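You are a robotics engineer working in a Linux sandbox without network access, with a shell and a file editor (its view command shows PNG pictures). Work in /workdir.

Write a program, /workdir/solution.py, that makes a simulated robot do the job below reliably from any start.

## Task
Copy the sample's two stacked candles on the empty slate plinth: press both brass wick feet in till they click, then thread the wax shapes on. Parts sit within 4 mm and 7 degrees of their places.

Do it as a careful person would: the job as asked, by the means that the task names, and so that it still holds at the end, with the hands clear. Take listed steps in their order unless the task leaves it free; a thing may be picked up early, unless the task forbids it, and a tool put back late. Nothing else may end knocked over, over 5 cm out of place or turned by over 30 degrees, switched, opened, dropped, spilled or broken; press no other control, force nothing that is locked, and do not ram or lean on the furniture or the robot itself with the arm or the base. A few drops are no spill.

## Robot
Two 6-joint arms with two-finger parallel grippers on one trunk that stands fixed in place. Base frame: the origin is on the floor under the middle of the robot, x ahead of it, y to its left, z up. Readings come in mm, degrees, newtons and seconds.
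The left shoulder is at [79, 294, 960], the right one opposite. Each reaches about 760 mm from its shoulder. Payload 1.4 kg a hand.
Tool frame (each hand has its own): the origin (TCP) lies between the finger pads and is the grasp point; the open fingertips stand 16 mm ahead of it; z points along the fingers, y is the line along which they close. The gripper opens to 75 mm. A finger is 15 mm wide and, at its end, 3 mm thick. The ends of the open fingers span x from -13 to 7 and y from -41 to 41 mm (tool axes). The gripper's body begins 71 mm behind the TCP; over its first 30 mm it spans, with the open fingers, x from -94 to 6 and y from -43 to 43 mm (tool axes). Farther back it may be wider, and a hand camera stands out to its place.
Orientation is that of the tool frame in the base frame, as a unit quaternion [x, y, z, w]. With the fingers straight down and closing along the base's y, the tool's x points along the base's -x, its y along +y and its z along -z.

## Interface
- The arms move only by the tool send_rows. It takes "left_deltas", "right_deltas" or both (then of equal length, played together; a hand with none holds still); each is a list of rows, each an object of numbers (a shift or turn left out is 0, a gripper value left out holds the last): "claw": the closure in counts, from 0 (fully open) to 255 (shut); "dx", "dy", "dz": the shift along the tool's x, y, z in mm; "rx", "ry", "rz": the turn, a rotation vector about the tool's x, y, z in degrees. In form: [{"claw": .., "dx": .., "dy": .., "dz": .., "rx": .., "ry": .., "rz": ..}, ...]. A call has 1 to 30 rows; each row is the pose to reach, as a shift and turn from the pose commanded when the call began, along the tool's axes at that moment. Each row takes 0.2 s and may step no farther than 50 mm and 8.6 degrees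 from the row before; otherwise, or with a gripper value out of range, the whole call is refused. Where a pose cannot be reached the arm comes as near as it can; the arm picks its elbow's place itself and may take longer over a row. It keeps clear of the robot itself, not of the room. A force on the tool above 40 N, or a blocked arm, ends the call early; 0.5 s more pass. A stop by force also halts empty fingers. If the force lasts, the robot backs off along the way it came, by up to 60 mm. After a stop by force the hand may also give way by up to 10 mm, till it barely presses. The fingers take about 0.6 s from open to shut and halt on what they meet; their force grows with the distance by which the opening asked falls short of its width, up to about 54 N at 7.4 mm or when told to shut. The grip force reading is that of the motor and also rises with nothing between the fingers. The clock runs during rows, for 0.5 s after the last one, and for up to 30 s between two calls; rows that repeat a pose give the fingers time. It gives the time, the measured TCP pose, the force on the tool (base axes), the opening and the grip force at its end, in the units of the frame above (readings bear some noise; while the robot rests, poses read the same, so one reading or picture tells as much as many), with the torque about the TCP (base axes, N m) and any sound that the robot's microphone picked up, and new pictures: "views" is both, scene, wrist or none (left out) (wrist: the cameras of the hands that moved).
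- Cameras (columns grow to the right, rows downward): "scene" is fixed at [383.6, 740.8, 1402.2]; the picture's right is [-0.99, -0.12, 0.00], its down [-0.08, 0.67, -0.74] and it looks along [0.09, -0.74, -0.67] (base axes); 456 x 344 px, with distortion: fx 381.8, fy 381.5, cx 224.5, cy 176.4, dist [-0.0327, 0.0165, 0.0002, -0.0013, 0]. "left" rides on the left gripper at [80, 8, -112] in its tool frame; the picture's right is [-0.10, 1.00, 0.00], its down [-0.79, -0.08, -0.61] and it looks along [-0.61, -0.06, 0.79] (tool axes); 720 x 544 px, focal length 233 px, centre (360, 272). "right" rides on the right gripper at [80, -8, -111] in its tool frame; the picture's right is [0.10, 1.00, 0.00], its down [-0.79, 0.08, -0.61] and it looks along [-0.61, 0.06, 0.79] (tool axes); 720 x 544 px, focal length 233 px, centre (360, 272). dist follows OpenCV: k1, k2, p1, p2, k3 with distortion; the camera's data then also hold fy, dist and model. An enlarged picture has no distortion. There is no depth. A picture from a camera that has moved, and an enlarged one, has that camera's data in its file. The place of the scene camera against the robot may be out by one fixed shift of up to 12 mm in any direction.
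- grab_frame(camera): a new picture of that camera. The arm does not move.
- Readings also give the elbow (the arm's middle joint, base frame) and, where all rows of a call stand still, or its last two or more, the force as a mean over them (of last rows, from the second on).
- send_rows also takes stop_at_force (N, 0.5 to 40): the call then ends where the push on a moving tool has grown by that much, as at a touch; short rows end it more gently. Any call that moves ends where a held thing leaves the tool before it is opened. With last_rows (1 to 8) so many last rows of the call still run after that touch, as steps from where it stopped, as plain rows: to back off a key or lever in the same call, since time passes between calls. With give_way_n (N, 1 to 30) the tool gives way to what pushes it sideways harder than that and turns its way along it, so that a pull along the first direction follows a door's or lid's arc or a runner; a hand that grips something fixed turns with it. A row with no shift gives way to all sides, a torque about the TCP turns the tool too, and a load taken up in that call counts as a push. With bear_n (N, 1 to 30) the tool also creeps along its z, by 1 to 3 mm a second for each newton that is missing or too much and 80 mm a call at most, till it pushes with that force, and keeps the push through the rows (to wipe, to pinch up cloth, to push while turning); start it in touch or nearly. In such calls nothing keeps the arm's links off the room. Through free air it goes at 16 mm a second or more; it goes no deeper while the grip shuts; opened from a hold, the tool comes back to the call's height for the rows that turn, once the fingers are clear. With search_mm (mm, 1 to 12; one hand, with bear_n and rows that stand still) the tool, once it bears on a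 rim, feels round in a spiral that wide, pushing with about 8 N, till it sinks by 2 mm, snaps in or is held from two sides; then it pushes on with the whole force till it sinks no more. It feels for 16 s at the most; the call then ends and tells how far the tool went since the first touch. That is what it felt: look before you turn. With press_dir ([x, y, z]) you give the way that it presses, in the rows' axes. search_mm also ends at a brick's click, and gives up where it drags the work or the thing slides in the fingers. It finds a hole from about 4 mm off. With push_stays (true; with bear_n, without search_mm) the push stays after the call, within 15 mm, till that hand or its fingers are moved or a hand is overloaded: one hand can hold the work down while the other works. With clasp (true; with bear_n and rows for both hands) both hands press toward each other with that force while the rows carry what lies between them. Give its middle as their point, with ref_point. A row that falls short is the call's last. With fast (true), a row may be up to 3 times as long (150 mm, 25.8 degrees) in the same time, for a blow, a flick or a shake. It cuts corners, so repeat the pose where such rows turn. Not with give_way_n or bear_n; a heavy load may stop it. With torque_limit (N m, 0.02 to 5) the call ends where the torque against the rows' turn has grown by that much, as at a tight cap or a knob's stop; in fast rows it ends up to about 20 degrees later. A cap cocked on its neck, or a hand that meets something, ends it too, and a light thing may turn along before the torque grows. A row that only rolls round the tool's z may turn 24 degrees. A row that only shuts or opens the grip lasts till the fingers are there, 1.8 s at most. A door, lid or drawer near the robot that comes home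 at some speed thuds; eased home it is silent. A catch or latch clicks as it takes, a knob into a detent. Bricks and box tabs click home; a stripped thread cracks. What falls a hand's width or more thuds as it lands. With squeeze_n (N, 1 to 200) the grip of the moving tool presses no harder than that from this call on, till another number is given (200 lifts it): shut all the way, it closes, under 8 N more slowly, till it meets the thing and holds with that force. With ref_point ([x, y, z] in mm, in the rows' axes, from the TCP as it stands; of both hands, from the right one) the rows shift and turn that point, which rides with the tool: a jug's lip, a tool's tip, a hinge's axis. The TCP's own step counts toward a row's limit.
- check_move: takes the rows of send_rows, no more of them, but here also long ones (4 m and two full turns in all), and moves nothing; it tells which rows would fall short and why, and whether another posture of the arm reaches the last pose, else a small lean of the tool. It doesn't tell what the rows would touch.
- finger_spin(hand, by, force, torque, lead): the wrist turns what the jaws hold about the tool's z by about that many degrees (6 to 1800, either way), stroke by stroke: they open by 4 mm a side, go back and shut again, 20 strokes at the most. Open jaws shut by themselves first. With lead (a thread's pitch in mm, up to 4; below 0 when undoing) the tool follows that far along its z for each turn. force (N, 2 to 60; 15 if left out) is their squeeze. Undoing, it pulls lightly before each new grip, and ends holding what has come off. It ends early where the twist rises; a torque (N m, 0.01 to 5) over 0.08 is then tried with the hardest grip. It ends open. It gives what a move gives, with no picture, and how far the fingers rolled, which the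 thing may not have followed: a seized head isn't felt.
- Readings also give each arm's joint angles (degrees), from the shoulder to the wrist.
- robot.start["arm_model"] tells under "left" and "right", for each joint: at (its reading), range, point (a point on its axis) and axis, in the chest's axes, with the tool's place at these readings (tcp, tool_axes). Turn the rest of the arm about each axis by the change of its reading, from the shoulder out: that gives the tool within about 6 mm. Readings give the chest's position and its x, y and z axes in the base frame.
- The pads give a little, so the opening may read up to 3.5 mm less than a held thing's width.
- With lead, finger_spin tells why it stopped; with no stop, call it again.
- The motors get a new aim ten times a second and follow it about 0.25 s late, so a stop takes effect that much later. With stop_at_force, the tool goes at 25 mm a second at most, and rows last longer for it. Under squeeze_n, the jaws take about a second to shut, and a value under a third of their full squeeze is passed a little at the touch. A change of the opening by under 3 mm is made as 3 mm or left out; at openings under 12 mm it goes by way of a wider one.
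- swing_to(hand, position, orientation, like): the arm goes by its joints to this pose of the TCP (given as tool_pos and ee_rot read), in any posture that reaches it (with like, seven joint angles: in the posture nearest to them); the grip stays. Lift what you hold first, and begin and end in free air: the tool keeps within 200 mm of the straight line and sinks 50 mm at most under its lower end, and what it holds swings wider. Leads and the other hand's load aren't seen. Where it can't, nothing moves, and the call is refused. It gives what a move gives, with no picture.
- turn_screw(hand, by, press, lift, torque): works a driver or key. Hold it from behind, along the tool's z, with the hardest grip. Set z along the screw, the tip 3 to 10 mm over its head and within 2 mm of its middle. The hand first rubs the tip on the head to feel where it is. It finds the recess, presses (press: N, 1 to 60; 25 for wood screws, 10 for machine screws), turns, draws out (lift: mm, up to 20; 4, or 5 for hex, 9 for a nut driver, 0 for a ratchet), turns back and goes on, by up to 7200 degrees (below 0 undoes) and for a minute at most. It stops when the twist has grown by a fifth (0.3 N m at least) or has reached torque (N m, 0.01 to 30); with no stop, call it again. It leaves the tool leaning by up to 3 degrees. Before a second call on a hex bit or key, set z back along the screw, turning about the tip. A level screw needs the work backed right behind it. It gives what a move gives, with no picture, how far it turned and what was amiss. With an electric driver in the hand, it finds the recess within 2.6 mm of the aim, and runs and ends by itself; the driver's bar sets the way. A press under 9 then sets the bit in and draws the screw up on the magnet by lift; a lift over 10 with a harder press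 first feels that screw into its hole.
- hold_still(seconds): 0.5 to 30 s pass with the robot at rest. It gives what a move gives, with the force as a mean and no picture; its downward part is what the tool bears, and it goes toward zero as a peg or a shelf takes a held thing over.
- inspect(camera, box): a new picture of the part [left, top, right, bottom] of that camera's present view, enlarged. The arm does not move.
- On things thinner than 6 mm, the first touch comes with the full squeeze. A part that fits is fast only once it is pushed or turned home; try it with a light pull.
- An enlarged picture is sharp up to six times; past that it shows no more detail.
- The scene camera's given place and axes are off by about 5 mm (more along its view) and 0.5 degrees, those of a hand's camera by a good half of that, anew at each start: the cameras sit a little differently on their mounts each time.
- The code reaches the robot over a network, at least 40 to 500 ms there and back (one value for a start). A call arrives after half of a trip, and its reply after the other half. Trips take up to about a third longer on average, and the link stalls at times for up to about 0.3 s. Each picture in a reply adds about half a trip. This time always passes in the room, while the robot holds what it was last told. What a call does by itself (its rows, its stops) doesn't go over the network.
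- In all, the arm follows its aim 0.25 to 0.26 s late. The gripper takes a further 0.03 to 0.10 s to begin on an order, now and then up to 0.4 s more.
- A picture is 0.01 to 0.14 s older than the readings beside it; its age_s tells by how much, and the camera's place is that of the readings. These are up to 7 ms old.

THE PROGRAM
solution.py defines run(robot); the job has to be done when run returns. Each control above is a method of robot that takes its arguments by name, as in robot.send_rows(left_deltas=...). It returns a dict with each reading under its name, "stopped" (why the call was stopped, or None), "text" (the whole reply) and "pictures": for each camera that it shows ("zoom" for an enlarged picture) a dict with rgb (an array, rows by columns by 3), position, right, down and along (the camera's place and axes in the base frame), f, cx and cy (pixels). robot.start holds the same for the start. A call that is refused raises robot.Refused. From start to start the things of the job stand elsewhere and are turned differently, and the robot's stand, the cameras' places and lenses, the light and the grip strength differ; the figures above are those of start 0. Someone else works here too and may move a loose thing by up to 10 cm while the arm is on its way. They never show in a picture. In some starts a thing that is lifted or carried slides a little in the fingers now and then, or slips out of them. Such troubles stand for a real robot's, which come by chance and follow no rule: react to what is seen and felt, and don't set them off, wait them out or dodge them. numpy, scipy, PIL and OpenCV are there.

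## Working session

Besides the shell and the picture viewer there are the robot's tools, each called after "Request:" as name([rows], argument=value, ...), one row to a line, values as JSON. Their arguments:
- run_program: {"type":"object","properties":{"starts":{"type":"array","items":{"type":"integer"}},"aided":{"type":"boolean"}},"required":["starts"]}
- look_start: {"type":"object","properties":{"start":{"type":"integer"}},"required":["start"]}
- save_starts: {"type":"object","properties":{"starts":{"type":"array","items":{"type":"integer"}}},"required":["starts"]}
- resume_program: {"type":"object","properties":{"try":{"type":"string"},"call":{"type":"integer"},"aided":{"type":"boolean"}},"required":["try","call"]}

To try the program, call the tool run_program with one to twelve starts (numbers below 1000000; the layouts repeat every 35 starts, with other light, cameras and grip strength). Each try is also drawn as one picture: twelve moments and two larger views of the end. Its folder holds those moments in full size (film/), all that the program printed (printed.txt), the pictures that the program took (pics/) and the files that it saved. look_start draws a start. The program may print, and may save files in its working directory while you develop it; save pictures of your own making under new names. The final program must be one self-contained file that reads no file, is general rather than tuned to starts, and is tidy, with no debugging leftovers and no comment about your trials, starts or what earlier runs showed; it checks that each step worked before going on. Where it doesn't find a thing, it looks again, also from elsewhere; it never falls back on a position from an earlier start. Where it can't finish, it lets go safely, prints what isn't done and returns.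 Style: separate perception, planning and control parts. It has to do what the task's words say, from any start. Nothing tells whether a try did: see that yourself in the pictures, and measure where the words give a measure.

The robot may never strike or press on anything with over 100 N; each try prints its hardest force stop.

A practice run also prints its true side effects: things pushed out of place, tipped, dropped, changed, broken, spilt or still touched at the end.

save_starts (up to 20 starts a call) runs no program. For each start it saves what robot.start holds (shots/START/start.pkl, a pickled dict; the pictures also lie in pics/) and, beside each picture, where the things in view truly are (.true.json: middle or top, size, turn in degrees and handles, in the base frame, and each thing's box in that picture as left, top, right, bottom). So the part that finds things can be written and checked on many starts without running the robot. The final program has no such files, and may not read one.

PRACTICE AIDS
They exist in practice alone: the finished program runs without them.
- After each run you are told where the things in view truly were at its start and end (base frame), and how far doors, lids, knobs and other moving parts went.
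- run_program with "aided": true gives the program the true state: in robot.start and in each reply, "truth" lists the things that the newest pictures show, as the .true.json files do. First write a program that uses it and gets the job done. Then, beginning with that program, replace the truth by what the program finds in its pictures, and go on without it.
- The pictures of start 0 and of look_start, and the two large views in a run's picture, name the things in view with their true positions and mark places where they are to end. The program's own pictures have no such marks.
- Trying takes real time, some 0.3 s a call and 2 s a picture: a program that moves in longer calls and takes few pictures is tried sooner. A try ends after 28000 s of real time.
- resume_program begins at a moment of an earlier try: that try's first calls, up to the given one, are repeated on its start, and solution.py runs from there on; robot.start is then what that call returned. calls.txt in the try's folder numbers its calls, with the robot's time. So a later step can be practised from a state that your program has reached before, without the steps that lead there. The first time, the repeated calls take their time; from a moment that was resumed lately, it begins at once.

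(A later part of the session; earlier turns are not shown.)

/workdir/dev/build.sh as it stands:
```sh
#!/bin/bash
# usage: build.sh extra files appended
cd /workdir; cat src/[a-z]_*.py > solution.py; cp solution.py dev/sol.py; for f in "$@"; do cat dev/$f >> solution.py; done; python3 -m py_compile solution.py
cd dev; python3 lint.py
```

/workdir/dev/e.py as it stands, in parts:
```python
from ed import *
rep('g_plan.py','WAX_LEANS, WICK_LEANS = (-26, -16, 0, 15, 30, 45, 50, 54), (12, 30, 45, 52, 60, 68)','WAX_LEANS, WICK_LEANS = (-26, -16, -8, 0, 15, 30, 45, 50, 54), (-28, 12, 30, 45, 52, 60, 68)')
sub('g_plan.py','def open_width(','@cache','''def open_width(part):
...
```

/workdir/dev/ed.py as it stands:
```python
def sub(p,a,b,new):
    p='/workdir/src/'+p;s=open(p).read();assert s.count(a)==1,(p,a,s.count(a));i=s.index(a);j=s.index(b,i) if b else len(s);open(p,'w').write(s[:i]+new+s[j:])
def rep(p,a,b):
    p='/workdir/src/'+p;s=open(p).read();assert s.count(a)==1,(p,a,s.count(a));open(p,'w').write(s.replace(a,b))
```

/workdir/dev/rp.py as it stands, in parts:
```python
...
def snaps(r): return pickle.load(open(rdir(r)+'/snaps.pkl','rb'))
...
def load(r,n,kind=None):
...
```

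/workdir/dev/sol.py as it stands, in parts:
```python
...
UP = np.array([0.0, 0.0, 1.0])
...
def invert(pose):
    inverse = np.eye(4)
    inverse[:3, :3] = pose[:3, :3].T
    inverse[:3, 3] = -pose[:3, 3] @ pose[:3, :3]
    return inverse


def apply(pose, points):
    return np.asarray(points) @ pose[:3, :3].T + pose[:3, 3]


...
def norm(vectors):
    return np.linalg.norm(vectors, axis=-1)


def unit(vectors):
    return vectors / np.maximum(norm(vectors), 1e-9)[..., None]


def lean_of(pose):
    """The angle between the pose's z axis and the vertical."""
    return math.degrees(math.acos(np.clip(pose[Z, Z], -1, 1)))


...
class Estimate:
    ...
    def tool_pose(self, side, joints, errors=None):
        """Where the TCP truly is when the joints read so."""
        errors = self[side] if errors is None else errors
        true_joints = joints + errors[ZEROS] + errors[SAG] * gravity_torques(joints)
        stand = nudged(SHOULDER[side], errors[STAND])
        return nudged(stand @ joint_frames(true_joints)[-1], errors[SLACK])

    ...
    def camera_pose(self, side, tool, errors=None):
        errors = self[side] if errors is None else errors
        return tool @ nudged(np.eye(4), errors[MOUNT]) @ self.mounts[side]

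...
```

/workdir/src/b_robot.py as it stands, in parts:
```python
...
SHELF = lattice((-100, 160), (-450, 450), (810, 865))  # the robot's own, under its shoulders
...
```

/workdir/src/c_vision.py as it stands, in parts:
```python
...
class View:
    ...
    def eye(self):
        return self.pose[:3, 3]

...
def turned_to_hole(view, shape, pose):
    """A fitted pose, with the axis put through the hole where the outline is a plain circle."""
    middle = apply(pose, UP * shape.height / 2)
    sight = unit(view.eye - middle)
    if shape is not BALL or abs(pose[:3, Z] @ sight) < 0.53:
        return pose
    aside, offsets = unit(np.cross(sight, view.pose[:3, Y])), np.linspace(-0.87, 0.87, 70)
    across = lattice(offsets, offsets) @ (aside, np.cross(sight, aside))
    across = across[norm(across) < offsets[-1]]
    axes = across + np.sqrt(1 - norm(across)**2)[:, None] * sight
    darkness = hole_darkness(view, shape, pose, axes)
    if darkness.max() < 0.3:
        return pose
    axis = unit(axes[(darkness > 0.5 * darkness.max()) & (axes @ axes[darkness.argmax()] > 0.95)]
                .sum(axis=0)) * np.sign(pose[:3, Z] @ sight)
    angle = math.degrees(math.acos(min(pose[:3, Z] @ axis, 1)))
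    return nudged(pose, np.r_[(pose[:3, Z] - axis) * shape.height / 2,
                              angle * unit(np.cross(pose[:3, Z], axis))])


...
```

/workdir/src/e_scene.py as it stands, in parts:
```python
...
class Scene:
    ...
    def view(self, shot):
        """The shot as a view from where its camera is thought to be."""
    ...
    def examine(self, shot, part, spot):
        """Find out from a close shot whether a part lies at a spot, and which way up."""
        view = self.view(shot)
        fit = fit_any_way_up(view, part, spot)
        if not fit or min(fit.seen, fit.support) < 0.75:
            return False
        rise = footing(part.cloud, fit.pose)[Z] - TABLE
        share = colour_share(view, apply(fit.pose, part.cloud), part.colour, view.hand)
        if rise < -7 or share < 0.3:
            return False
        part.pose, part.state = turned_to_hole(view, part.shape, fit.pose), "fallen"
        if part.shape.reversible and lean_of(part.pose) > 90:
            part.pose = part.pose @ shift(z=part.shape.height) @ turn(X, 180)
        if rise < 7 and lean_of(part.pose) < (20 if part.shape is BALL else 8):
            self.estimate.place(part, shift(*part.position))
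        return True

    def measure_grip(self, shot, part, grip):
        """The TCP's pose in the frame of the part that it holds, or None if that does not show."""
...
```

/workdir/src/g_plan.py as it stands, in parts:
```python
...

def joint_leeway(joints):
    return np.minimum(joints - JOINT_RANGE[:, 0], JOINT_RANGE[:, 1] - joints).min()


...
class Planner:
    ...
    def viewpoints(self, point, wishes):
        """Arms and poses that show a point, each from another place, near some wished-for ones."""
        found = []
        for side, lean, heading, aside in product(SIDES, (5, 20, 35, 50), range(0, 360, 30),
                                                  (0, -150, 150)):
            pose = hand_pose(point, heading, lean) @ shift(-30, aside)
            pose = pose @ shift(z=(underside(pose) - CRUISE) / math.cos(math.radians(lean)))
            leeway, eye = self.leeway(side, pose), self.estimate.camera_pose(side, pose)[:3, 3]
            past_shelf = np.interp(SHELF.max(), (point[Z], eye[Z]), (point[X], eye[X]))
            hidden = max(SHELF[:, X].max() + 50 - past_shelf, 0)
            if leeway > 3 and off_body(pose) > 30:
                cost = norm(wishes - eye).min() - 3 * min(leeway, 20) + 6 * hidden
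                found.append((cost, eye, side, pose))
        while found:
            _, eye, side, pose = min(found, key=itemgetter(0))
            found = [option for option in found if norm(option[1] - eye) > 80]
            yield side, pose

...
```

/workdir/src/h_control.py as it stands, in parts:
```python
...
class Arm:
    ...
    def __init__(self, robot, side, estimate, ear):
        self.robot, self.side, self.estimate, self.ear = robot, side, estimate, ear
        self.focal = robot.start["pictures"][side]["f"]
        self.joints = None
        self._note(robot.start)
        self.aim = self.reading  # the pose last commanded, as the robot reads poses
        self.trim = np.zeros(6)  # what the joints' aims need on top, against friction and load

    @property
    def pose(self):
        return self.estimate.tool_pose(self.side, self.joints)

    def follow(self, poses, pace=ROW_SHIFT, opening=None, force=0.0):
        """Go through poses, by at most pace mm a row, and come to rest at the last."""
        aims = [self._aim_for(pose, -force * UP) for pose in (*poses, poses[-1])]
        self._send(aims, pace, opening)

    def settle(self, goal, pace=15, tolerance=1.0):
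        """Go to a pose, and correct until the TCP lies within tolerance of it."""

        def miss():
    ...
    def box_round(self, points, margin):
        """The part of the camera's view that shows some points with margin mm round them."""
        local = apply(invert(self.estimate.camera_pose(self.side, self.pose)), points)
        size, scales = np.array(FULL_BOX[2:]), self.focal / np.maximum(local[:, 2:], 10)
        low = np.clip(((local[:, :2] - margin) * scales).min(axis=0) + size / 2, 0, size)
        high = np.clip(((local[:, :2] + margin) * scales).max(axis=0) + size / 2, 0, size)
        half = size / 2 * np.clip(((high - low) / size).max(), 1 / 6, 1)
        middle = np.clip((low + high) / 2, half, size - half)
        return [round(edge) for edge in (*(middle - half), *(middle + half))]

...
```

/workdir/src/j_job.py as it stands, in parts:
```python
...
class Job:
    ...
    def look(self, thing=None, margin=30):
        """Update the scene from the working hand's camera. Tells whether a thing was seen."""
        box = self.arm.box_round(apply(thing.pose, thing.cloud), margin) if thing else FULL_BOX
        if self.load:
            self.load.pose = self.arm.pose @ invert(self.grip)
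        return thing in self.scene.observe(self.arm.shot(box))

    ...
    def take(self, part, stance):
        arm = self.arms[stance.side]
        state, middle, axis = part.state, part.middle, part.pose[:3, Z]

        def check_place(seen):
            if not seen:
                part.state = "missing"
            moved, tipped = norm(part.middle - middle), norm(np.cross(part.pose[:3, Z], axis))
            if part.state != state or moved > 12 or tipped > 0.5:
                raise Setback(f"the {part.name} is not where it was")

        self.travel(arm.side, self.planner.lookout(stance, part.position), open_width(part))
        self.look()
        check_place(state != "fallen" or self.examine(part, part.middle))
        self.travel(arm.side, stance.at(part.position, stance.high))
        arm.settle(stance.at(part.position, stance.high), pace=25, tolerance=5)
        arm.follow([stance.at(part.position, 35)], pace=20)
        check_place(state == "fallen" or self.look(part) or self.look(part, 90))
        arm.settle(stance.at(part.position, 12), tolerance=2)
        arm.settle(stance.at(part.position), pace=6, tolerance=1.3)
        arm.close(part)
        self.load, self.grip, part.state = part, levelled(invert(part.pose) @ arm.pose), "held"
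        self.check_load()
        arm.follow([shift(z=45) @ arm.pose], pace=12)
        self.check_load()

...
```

```bash
cd /workdir/dev && python3 - <<'EOF'
from ed import *
rep('j_job.py','''            moved, tipped = norm(part.middle - middle), norm(np.cross(part.pose[:3, Z], axis))
''','''            moved, tipped = norm(part.middle - middle), norm(part.pose[:3, Z] - axis)
''')
rep('e_scene.py','''        part.pose, part.state = turned_to_hole(view, part.shape, fit.pose), "fallen"
        if part.shape.reversible and lean_of(part.pose) > 90:
''','''        axis = part.pose[:3, Z] if part.state == "fallen" else UP
        part.pose, part.state = turned_to_hole(view, part.shape, fit.pose), "fallen"
        if part.shape.reversible and part.pose[:3, Z] @ (axis + UP) < 0:
''')
# shelf
rep('g_plan.py','''def joint_leeway(joints):''','''def past_shelf(eye, point):
    """How far in front of the robot's shelf the line of sight down to a point passes."""
    return np.interp(SHELF.max(), (point[Z], eye[Z]), (point[X], eye[X])) - SHELF[:, X].max()


def joint_leeway(joints):''')
sub('g_plan.py','''            past_shelf = np.interp(''','''            if leeway > 3 and off_body''','''            hidden = max(50 - past_shelf(eye, point), 0)
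''')
rep('j_job.py','''        check_place(state == "fallen" or self.look(part) or self.look(part, 90))
''','''        check_place(state == "fallen" or self.look(part) or self.look(part, 90)
                    or past_shelf(arm.camera[:3, 3], part.position) < part.shape.radius / 2)
''')
rep('h_control.py','''    def follow(self, poses,''','''    @property
    def camera(self):
        return self.estimate.camera_pose(self.side, self.pose)

    def follow(self, poses,''')
rep('h_control.py','apply(invert(self.estimate.camera_pose(self.side, self.pose)), points)','apply(invert(self.camera), points)')
EOF
./build.sh w.py
cat > b2.py <<'EOF'
from rp import *
for r in sys.argv[1:]:
  S=snaps(r)
  for (n,kind),d in S.items():
    if kind not in('grip','examine'): continue
    if kind=='grip' and d['args'][0] not in (10,11): continue
    sc,sh,args=load(r,n,kind);p=args[0];v=sc.view(sh)
    T=[t['tilt'] for t in sh.truth if t['name'].replace(' wax','')==p.name]
    if kind=='grip':
        g=args[1];m=sc.measure_grip(sh,p,g)
        if m is None: print(r,n,'None');continue
        lean=lambda z:math.degrees(math.atan2(-z[X],-z[Z]))
        tool=sc.estimate.tool_pose(sh.side,sh.joints)
        tl=lambda z: math.degrees(math.acos(abs((tool[:3,:3]@z)[Z])))
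        if lean(g[Z,:3])<25: print(r,n,p.name,f'was {lean(g[Z,:3]):.1f} now {lean(m[Z,:3]):.1f} roll {math.degrees(m[Z,Y]):.1f} tilt {tl(m[Z,:3]):.1f} true',T)
    else:
        ok=sc.examine(sh,p,args[1]);t=lean_of(p.pose)
        e=min(min(abs(t-x),abs(180-t-x) if p.shape.reversible else 999) for x in T) if T else 0
        if not ok or e>4: print(r,n,p.name,'EX',ok,p.state,round(t),T)
EOF
(OMP_NUM_THREADS=1 python3 b2.py 31.57 23.27 31.46 31.48 31.49 > o1.txt & OMP_NUM_THREADS=1 python3 b2.py 31.50 31.52 31.53 31.55 31.56 23.34 31.47 31.51 > o2.txt; wait); cat o1.txt o2.txt; grep -c "examine.*False" ../runs/031_*/log.txt
```

```text
31.57 227 orange ball EX False missing 0 [0]
31.57 271 cream saucer EX False missing 0 [0]
31.57 272 cream saucer EX False missing 0 [0]
31.57 305 orange ball was -109.0 now -79.3 roll -2.0 tilt 49.8 true [91]
31.57 308 orange ball was -79.3 now -78.0 roll -0.0 tilt 70.8 true [97]
31.57 357 orange ball was -16.0 now -83.7 roll 33.5 tilt 72.4 true [72]
31.57 361 orange ball was -18.8 now -83.8 roll 33.6 tilt 70.2 true [70]
31.57 369 orange ball was -19.2 now -20.4 roll 0.7 tilt 1.0 true [86]
31.57 376 None
31.57 386 orange ball was -20.4 now -20.4 roll -1.5 tilt 2.0 true [120]
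23.27 142 red disc EX True fallen 13 [0]
23.27 429 orange ball EX False missing 0 [64]
23.27 487 orange ball was -16.1 now -17.7 roll 1.6 tilt 2.1 true [0]
23.27 491 orange ball was -16.6 now -17.7 roll 1.5 tilt 1.9 true [0]
23.27 824 red ball was -0.1 now -0.7 roll -0.0 tilt 0.5 true [0]
23.27 828 red ball was -4.1 now -0.5 roll 0.1 tilt 3.3 true [4]
31.46 462 red ball EX False missing 0 [0]
31.46 536 blue cone EX False missing 0 [0]
31.48 245 orange ball was -16.3 now -20.1 roll 1.7 tilt 4.5 true [180]
31.48 249 orange ball was -17.2 now -20.1 roll 1.8 tilt 3.7 true [179]
31.49 195 orange ball was -16.1 now -22.5 roll -1.6 tilt 6.7 true [4]
31.49 199 orange ball was -19.3 now -22.4 roll -1.7 tilt 3.6 true [1]
31.49 244 purple rosette EX False missing 0 [0]
31.49 317 yellow disc EX False missing 0 [0]
31.49 444 red ball was 15.2 now 15.5 roll -0.9 tilt 0.9 true [0]
31.49 448 red ball was 14.4 now 15.3 roll -0.6 tilt 1.2 true [1]
31.50 220 orange ball EX False missing 0 [0]
31.50 416 red ball was -8.3 now -8.5 roll 0.8 tilt 0.6 true [0]
31.50 420 red ball was -5.2 now -8.6 roll 1.1 tilt 3.5 true [3]
31.52 37 cream rosette EX False missing 0 [0]
31.52 43 cream rosette EX False missing 0 [0]
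31.52 44 cream rosette EX False missing 0 [0]
31.52 45 cream rosette EX False missing 0 [0]
31.52 48 cream rosette EX False missing 0 [0]
31.52 52 cream rosette EX False missing 0 [0]
31.52 555 blue cone EX False missing 0 [0]
31.55 220 orange ball was -16.0 now -18.1 roll -1.3 tilt 3.0 true [1]
31.55 224 orange ball was -16.7 now -18.1 roll -1.5 tilt 2.8 true [1]
31.56 222 orange ball was -16.0 now -18.4 roll -0.4 tilt 2.8 true [0]
31.56 226 orange ball was -17.0 now -18.5 roll -0.7 tilt 1.8 true [1]
31.56 398 red ball was -16.0 now -18.3 roll -0.7 tilt 2.7 true [0]
31.56 402 red ball was -18.0 now -18.4 roll -0.9 tilt 1.2 true [2]
../runs/031_start46/log.txt:2
../runs/031_start47/log.txt:0
../runs/031_start48/log.txt:0
../runs/031_start49/log.txt:2
../runs/031_start50/log.txt:1
../runs/031_start51/log.txt:0
../runs/031_start52/log.txt:7
../runs/031_start53/log.txt:0
../runs/031_start54/log.txt:1
../runs/031_start55/log.txt:0
../runs/031_start56/log.txt:0
../runs/031_start57/log.txt:3
```

```bash
cd /workdir/dev && python3 - <<'EOF'
from ed import *
sub('c_vision.py','''    axis = unit(axes[(darkness > 0.5''','''    angle = math.degrees(math.acos(min(pose''','''    axis = unit(np.maximum(darkness - 0.7 * darkness.max(), 0) @ axes)
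    axis *= np.sign(pose[:3, Z] @ sight)
''')
EOF
./build.sh w.py; cd ..; for f in runs/031_*/log.txt; do echo "$f: pops $(grep -c 'HEARD.*pop' $f) setbacks $(grep -c SETBACK $f) over $(grep -c '  over' $f) $(tail -1 $f | cut -c1-60)"; done; grep -h SETBACK runs/031_*/log.txt | sed 's/.*SETBACK //; s/row [0-9]*/row/; s/the [a-z]* \(ball\|disc\|cone\|saucer\|rosette\|wick\)/X/' | sort | uniq -c; cat dev/w.py dev/d.py
```

```text
runs/031_start46/log.txt: pops 0 setbacks 5 over 14  571 1059.8 RESULT OK calls 571 t 1059.8 cpu 37
runs/031_start47/log.txt: pops 0 setbacks 1 over 16  495 1001.5 RESULT BAD blue cone [-216.7  341.4 -119. ] tilt
runs/031_start48/log.txt: pops 0 setbacks 2 over 17  491  936.6 RESULT OK calls 491 t 936.6 cpu 23
runs/031_start49/log.txt: pops 0 setbacks 4 over 14  493  955.1 RESULT OK calls 493 t 955.1 cpu 30
runs/031_start50/log.txt: pops 0 setbacks 4 over 13  525 1044.9 RESULT OK calls 525 t 1044.9 cpu 36
runs/031_start51/log.txt: pops 0 setbacks 1 over 8  341  743.2 RESULT BAD green saucer [-1392.   2162.3  -789. 
runs/031_start52/log.txt: pops 0 setbacks 4 over 15  598 1244.7 RESULT OK calls 598 t 1244.7 cpu 36
runs/031_start53/log.txt: pops 0 setbacks 1 over 14  466  845.5 RESULT OK calls 466 t 845.5 cpu 26
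runs/031_start54/log.txt: pops 0 setbacks 12 over 11  455  887.7 RESULT BAD pink rosette [ -43.6 -141.9 -101. ] t
runs/031_start55/log.txt: pops 0 setbacks 3 over 13  484  974.3 RESULT OK calls 484 t 974.3 cpu 30
runs/031_start56/log.txt: pops 0 setbacks 1 over 15  462  789.0 RESULT OK calls 462 t 789.0 cpu 21
runs/031_start57/log.txt: pops 1 setbacks 9 over 17  418 1004.2 RESULT BAD green saucer [ -55.6 -397.9  -63. ] t
     19 X is not where it was
      3 a pose was out of reach
     16 dropped
      7 stopped in row (left hand): the held thing left the tool; the commanded pose is now the measured one
      2 stopped in row (right hand): the held thing left the tool; the commanded pose is now the measured one


import pickle as _pk, time as _tm, zlib as _zl, traceback as _tb, json as _js
np.set_printoptions(precision=1,suppress=True,linewidth=220)
class _Proxy:
    def __init__(s,r): s.r=r;s.start=r.start;s.Refused=r.Refused;s.n=0;s.t=0;s.truth=None;s.T={}
    def __getattr__(s,k):
        def f(**a):
            r=getattr(s.r,k)(**a);s.n+=1;s.t=r.get('t',s.t)
            if r.get('pictures'): s.truth=r.get('truth')
            if r.get('heard') or r.get('stopped'): _log('   HEARD',r.get('heard'),r.get('stopped'))
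            for l in r['text'].split('\n'):
                if 'out of reach' in l: _log('   TEXT',l)
            return r
        return f
_L=[];_S={};_G={}
def _log(*a): _L.append(f"{_G['p'].n:4d} {_G['p'].t:6.1f} "+' '.join(map(str,a)))
def _tn(t): return t['name'].replace(' wax','').replace(' slate','').replace('finished ','')
def _true(th):
    c=[t for t in _G['p'].truth or [] if _tn(t)==th.name]
    return min(c,key=lambda t:norm(np.array(t['centre'])[:2]-th.position[:2])) if c else None
def _wrap(cls,name,post=None,pre=None):
    f=getattr(cls,name)
    def g(self,*a,**k):
        c=pre(self,*a,**k) if pre else None
        r=f(self,*a,**k)
        if post: post(self,r,c,*a,**k)
        return r
    setattr(cls,name,g)
def _state(sc):
    e=sc.estimate;key=lambda k:k if isinstance(k,str) else sc.things.index(k)
    return _pk.dumps(dict(mounts=e.mounts,slots={key(k):v for k,v in e.slots.items()},mean=e.mean,cov=e.covariance,eye=e.last_eye,wood=sc.wood,votes={key(k):v for k,v in sc.plate_votes.items()},seen=np.packbits(sc.seen),expl=np.packbits(sc.explained),things=[(t.pose,t.state,t.seat) for t in sc.things]))
def _snap(kind):
    def pre(sc,shot,*a):
        d=dict(kind=kind,side=shot.side,joints=shot.joints.copy(),opening=shot.opening,pic={k:v for k,v in shot.picture.items() if k!='rgb'},truth=shot.truth,state=_state(sc),args=[sc.things.index(x) if isinstance(x,Thing) else x for x in a])
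        _S[shot.n,kind]=d;return [(t.state,None if t.pose is None else t.position.copy()) for t in sc.things],_tm.process_time()
    return pre
def _shot(a,r,c,*x,**k): r.n=_G['p'].n;r.truth=_G['p'].truth
def _obs(sc,r,c,shot):
    ch=[f"{t.name}:{s}>{t.state}@{t.position[:2]}" for t,(s,p) in zip(sc.things,c[0]) if s!=t.state or (s=='standing' and norm(p-t.position)>4)]
    _log(f'  look #{shot.n} {shot.side} f{shot.picture["f"]:.0f} n={len(r)}{" P" if sc.plinth in r else ""} {_tm.process_time()-c[1]:.1f}s',*ch)
def _gd(g):
    l=levelled(g);return f"lean {math.degrees(math.asin(l[0,2])):.1f} tcp {l[[0,2],3]} y {invert(g)[1,3]:.1f} roll {math.degrees(g[2,1]):.1f}"
_wrap(Arm,'shot',_shot)
_wrap(Setback,'__init__',lambda s,r,c,m:_log('SETBACK',m))
_wrap(Scene,'observe',_obs,_snap('observe'))
_wrap(Scene,'measure_grip',lambda s,r,c,shot,p,g:_log(f'  grip #{shot.n} w {shot.opening} was',_gd(g),'now',None if r is None else _gd(r)),_snap('grip'))
_wrap(Scene,'read_sample',lambda s,r,c,shot:_log(f'  read #{shot.n}',r,[p.name for p in sorted(s.wax,key=lambda p:tuple(p.seat))] if r else ''),_snap('read'))
_wrap(Scene,'calibrate_mount',lambda s,r,c,shot:_log('  mount',shot.side,r))
_wrap(Arm,'settle',lambda a,r,c,g,*x,**k:_log('  settle',_G['p'].n-c,(a.pose-g)[:3,3]),lambda *a,**k:_G['p'].n)
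_wrap(Arm,'_send',lambda a,*x,**k:_G.setdefault('trace',[]).append(a.pose[:3,3]))
_wrap(Arm,'settle',None,lambda a,g,*x,**k:_G.update(trace=[],goal=g))
_wrap(Blocked,'__init__',lambda *a:_log('  TRACE',*[t-_G['goal'][:3,3] for t in _G['trace']],_G['job'].arm.joints))
_wrap(Arm,'close',lambda a,r,c,*x:_log('  close',a.opening))
_wrap(Job,'height_over',lambda j,r,c,p:_log('  over',(j.arm.pose-p)[:3,3]) if '  over' not in _L[-1] or not _L[-1].startswith(f"{_G['p'].n:4d}") else 0)
_wrap(Job,'let_go',None,lambda j,pos,st:_log('  let go',(j.arm.pose-st.at(pos))[:3,3]))
_wrap(Job,'mount',None,lambda j,p:_log('== ',p.name))
def _hd(s): return round(math.degrees(math.atan2(-s.attitude[0,1],s.attitude[1,1])))
_wrap(Job,'stance_at',lambda j,r,c,s:_log(f'  stance h{_hd(r)} low {r.low:.0f} ease {r.ease:.2f}'))
_wrap(Planner,'resting_place',lambda s,r,c,*a:_log(f'  rest {r[0]} h{_hd(r[1])} tilt {lean_of(r[1].attitude):.0f} ease {r[1].ease:.2f} {_tm.process_time()-c:.1f}s'),lambda *a:_tm.process_time())
_wrap(Scene,'examine',lambda s,r,c,shot,p,spot:_log(f'  examine #{shot.n} {p.name} at {spot[:2]}',r,p.state,(p.position,round(lean_of(p.pose))) if r else '','true',[(t['centre'],t['tilt']) for t in shot.truth or [] if _tn(t)==p.name]),_snap('examine'))
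_wrap(Planner,'next_move',lambda s,r,c,p,*a:_log(f'  plan {p.position[:2]} {r[0].side} h{_hd(r[0])} ease {r[0].ease:.2f}',_gd(r[0].grip),'via',r[1],f'{_tm.process_time()-c:.1f}s'),lambda *a:_tm.process_time())
_wrap(Job,'__init__',lambda j,*a:_G.update(job=j))
_run=run
_ORDER=(['footed wick','red disc','cream rosette','green saucer','yellow disc','pink rosette','blue cone'],['footed wick','teal disc','orange ball','purple rosette','cream saucer','red ball'])
def _check(p):
    T={}
    for c in ('scene','left','right'):
        for t in p.grab_frame(camera=c).get('truth') or []: T[t['name'],tuple(t['centre'])]=t
        if not T or len([t for t in T.values() if 'sample' not in t['name']])>=14: break
    T=list(T.values());pl=[t for t in T if 'plinth' in t['name']]
    if not pl: return 'no truth'
    P=shift(*pl[0]['centre'][:2],740)@turn(Z,pl[0]['yaw']);bad=[];H={f'{c} {s.name}':s.height for c,s in WAX_SHAPES}
    for x,l in zip(SOCKETS,_ORDER):
        z=29
        for n in l:
            w=apply(P,(x,0,z+H[n]/2 if n in H else 86));z+=H.get(n,0)
            c=[(norm(w-t['centre']),t) for t in T if _tn(t)==n]
            if not c: bad.append(n+' unseen');continue
            d,t=min(c,key=lambda c:c[0])
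            if d>3 or min(t['tilt'],180-t['tilt'] if 'cone' not in n else 999)>4 or (n not in H and t['centre'][2]>826): bad.append(f"{n} {t['centre']-w} tilt {t['tilt']}")
    return 'OK' if not bad else 'BAD '+'; '.join(bad)
def run(robot):
    p=_G['p']=_Proxy(robot);t0=_tm.process_time()
    try: _run(p)
    except Exception: print(_tb.format_exc()[-150:]);_log(_tb.format_exc())
    m=f'RESULT {_check(p)} calls {p.n} t {p.t} cpu {_tm.process_time()-t0:.0f}';_log(m);print(m[:60])
    open('log.txt','w').write('\n'.join(_L)+'\n');_pk.dump(_S,open('snaps.pkl','wb'))

# dev only: let go of the load now and then, to exercise the recovery
import random as _rd
def _follow(arm,poses,pace=ROW_SHIFT,opening=None,force=0.0,f=Arm.follow):
    job=_G['job'];R=_G.setdefault('rng',_rd.Random(round(job.arms['left'].robot.start['pictures']['left']['f']*1000)+SEED))
    part=job.load;n=_G.get('drops',0)
    if part and n<MOST and len(poses)>12 and part.shape.name in RATE and R.random()<RATE[part.shape.name] and _G.setdefault('dropped',[]).count(part)<1:
        k=R.randrange(2,len(poses)-6)
        if norm(poses[k+3][:2,3]-job.scene.plinth.position[:2])>NEAR:
            _G['drops']=n+1;_G['dropped'].append(part);_log('PROVOKED',part.name,poses[k+3][:3,3])
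            f(arm,poses[:k]);f(arm,poses[k:k+4],opening=arm.opening+9)
            raise Setback('dropped')
    return f(arm,poses,pace,opening,force)
Arm.follow=_follow
SEED,MOST,NEAR=0,4,120
RATE={'wick foot':.6,'ball':.6,'cone':.9,'saucer':.25,'disc':.08,'rosette':.1}
```

```bash
cd /workdir && sed -n 1,50p runs/031_start52/log.txt | cut -c1-230
```

```text
   4   16.2   mount right True
  20   68.1   mount left True
  32  105.4   look #4 right f311 n=5 P 0.3s empty plinth:missing>standing@[560.1  54.7] red ball:missing>standing@[ 415.8 -189.1]
  32  105.4   look #6 right f311 n=10 P 0.5s red disc:missing>standing@[315.   69.4] footed wick:missing>standing@[388.6 226.8]
  32  105.4   look #8 right f311 n=5 P 0.4s
  32  105.4   look #10 right f311 n=9 P 0.4s cream rosette:missing>standing@[ 635.2 -131. ] footed wick:missing>standing@[528.8 241.3]
  32  105.4   look #12 right f311 n=8 P 0.3s sample:missing>standing@[706.1 173. ]
  32  105.4   look #14 right f311 n=2 P 0.1s
  32  105.4   look #16 right f311 n=1 0.1s
  32  105.4   look #20 left f311 n=8 P 0.2s yellow disc:missing>standing@[402.3 481.8] cream rosette:standing>missing@[ 634.1 -131.1] cream saucer:missing>standing@[400.6 335.4]
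  32  105.4   look #22 left f311 n=13 P 0.2s
  32  105.4   look #24 left f311 n=11 P 0.2s
  32  105.4   look #26 left f311 n=7 P 0.1s
  32  105.4   look #28 left f311 n=10 P 0.2s
  32  105.4   look #30 left f311 n=5 P 0.1s
  32  105.4   look #32 left f311 n=4 0.1s
  34  115.5   look #34 left f592 n=1 0.1s
  35  115.5   read #35 True ['red disc', 'cream rosette', 'green saucer', 'yellow disc', 'pink rosette', 'blue cone', 'teal disc', 'orange ball', 'purple rosette', 'cream saucer', 'red ball']
  35  115.5 ==  footed wick
  36  115.5   look #36 left f233 n=4 P 0.1s
  37  115.5   examine #37 cream rosette at [ 636.2 -142.9] False missing  true [([324.0, 299.0, 749.0], 0)]
  42  137.7   look #42 right f233 n=9 P 0.2s
  43  137.7   examine #43 cream rosette at [ 631.6 -135.8] False missing  true [([324.0, 299.0, 749.0], 0)]
  44  137.7   examine #44 cream rosette at [632.5 210.4] False missing  true [([324.0, 299.0, 749.0], 0)]
  45  137.7   examine #45 cream rosette at [370.9 144.1] False missing  true [([324.0, 299.0, 749.0], 0)]
  47  145.5   look #47 right f233 n=7 P 0.2s
  48  145.5   examine #48 cream rosette at [ 632.2 -141.6] False missing  true [([324.0, 299.0, 749.0], 0)]
  51  157.3   look #51 right f233 n=5 P 0.1s
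  52  157.3   examine #52 cream rosette at [ 634.5 -121.9] False missing  true [([324.0, 299.0, 749.0], 0)]
  56  174.1   look #56 left f233 n=11 P 0.2s
  57  174.1   examine #57 cream rosette at [318.2 298.6] True standing (array([317.9, 298.8, 740. ]), 0) true [([324.0, 299.0, 749.0], 0)]
  57  174.1   plan [387.7 225.5] right h60 ease 1.00 lean 45.0 tcp [-4.2 54.1] y 0.0 roll 0.0 via None 0.2s
  61  194.3   look #61 right f233 n=8 P 0.2s
  63  199.5   settle 1 [ 1.5 -1.9  2.3]
  65  201.3   look #65 right f768 n=1 0.1s
  67  204.3   settle 2 [ 1.3 -0.6  1.1]
  70  207.8   settle 3 [ 0.4 -0.3 -0.1]
  72  210.2   close 1.8
  73  212.0   stance h30 low 0 ease 0.99
  75  217.8   grip #75 w 1.8 was lean 44.8 tcp [-4.1 53.5] y 0.0 roll 0.0 now lean 45.3 tcp [-4.  53.4] y 0.1 roll -0.2
  76  217.8   look #76 right f724 n=3 P 0.1s
  79  225.4   grip #79 w 1.8 was lean 45.3 tcp [-4.1 53.4] y 0.0 roll 0.0 now lean 45.3 tcp [-4.4 53.5] y 0.1 roll -0.1
  80  225.4   look #80 right f539 n=3 P 0.1s sample:standing>standing@[709.9 174.2]
  87  234.1   settle 7 [-0.2 -0.   0.1]
  88  236.0   over [-1.1 -0.3  0.4]
  89  239.8    HEARD snap None
  89  239.8   let go [-1.5 -0.6  0.8]
  92  243.8   look #92 right f660 n=2 P 0.1s footed wick:missing>mounted@[559.1   0.1]
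  92  243.8 ==  footed wick
  92  243.8   plan [528.3 240.4] left h-10 ease 1.00 lean 30.0 tcp [-3.  72.4] y 0.0 roll 0.0 via None 0.2s
```

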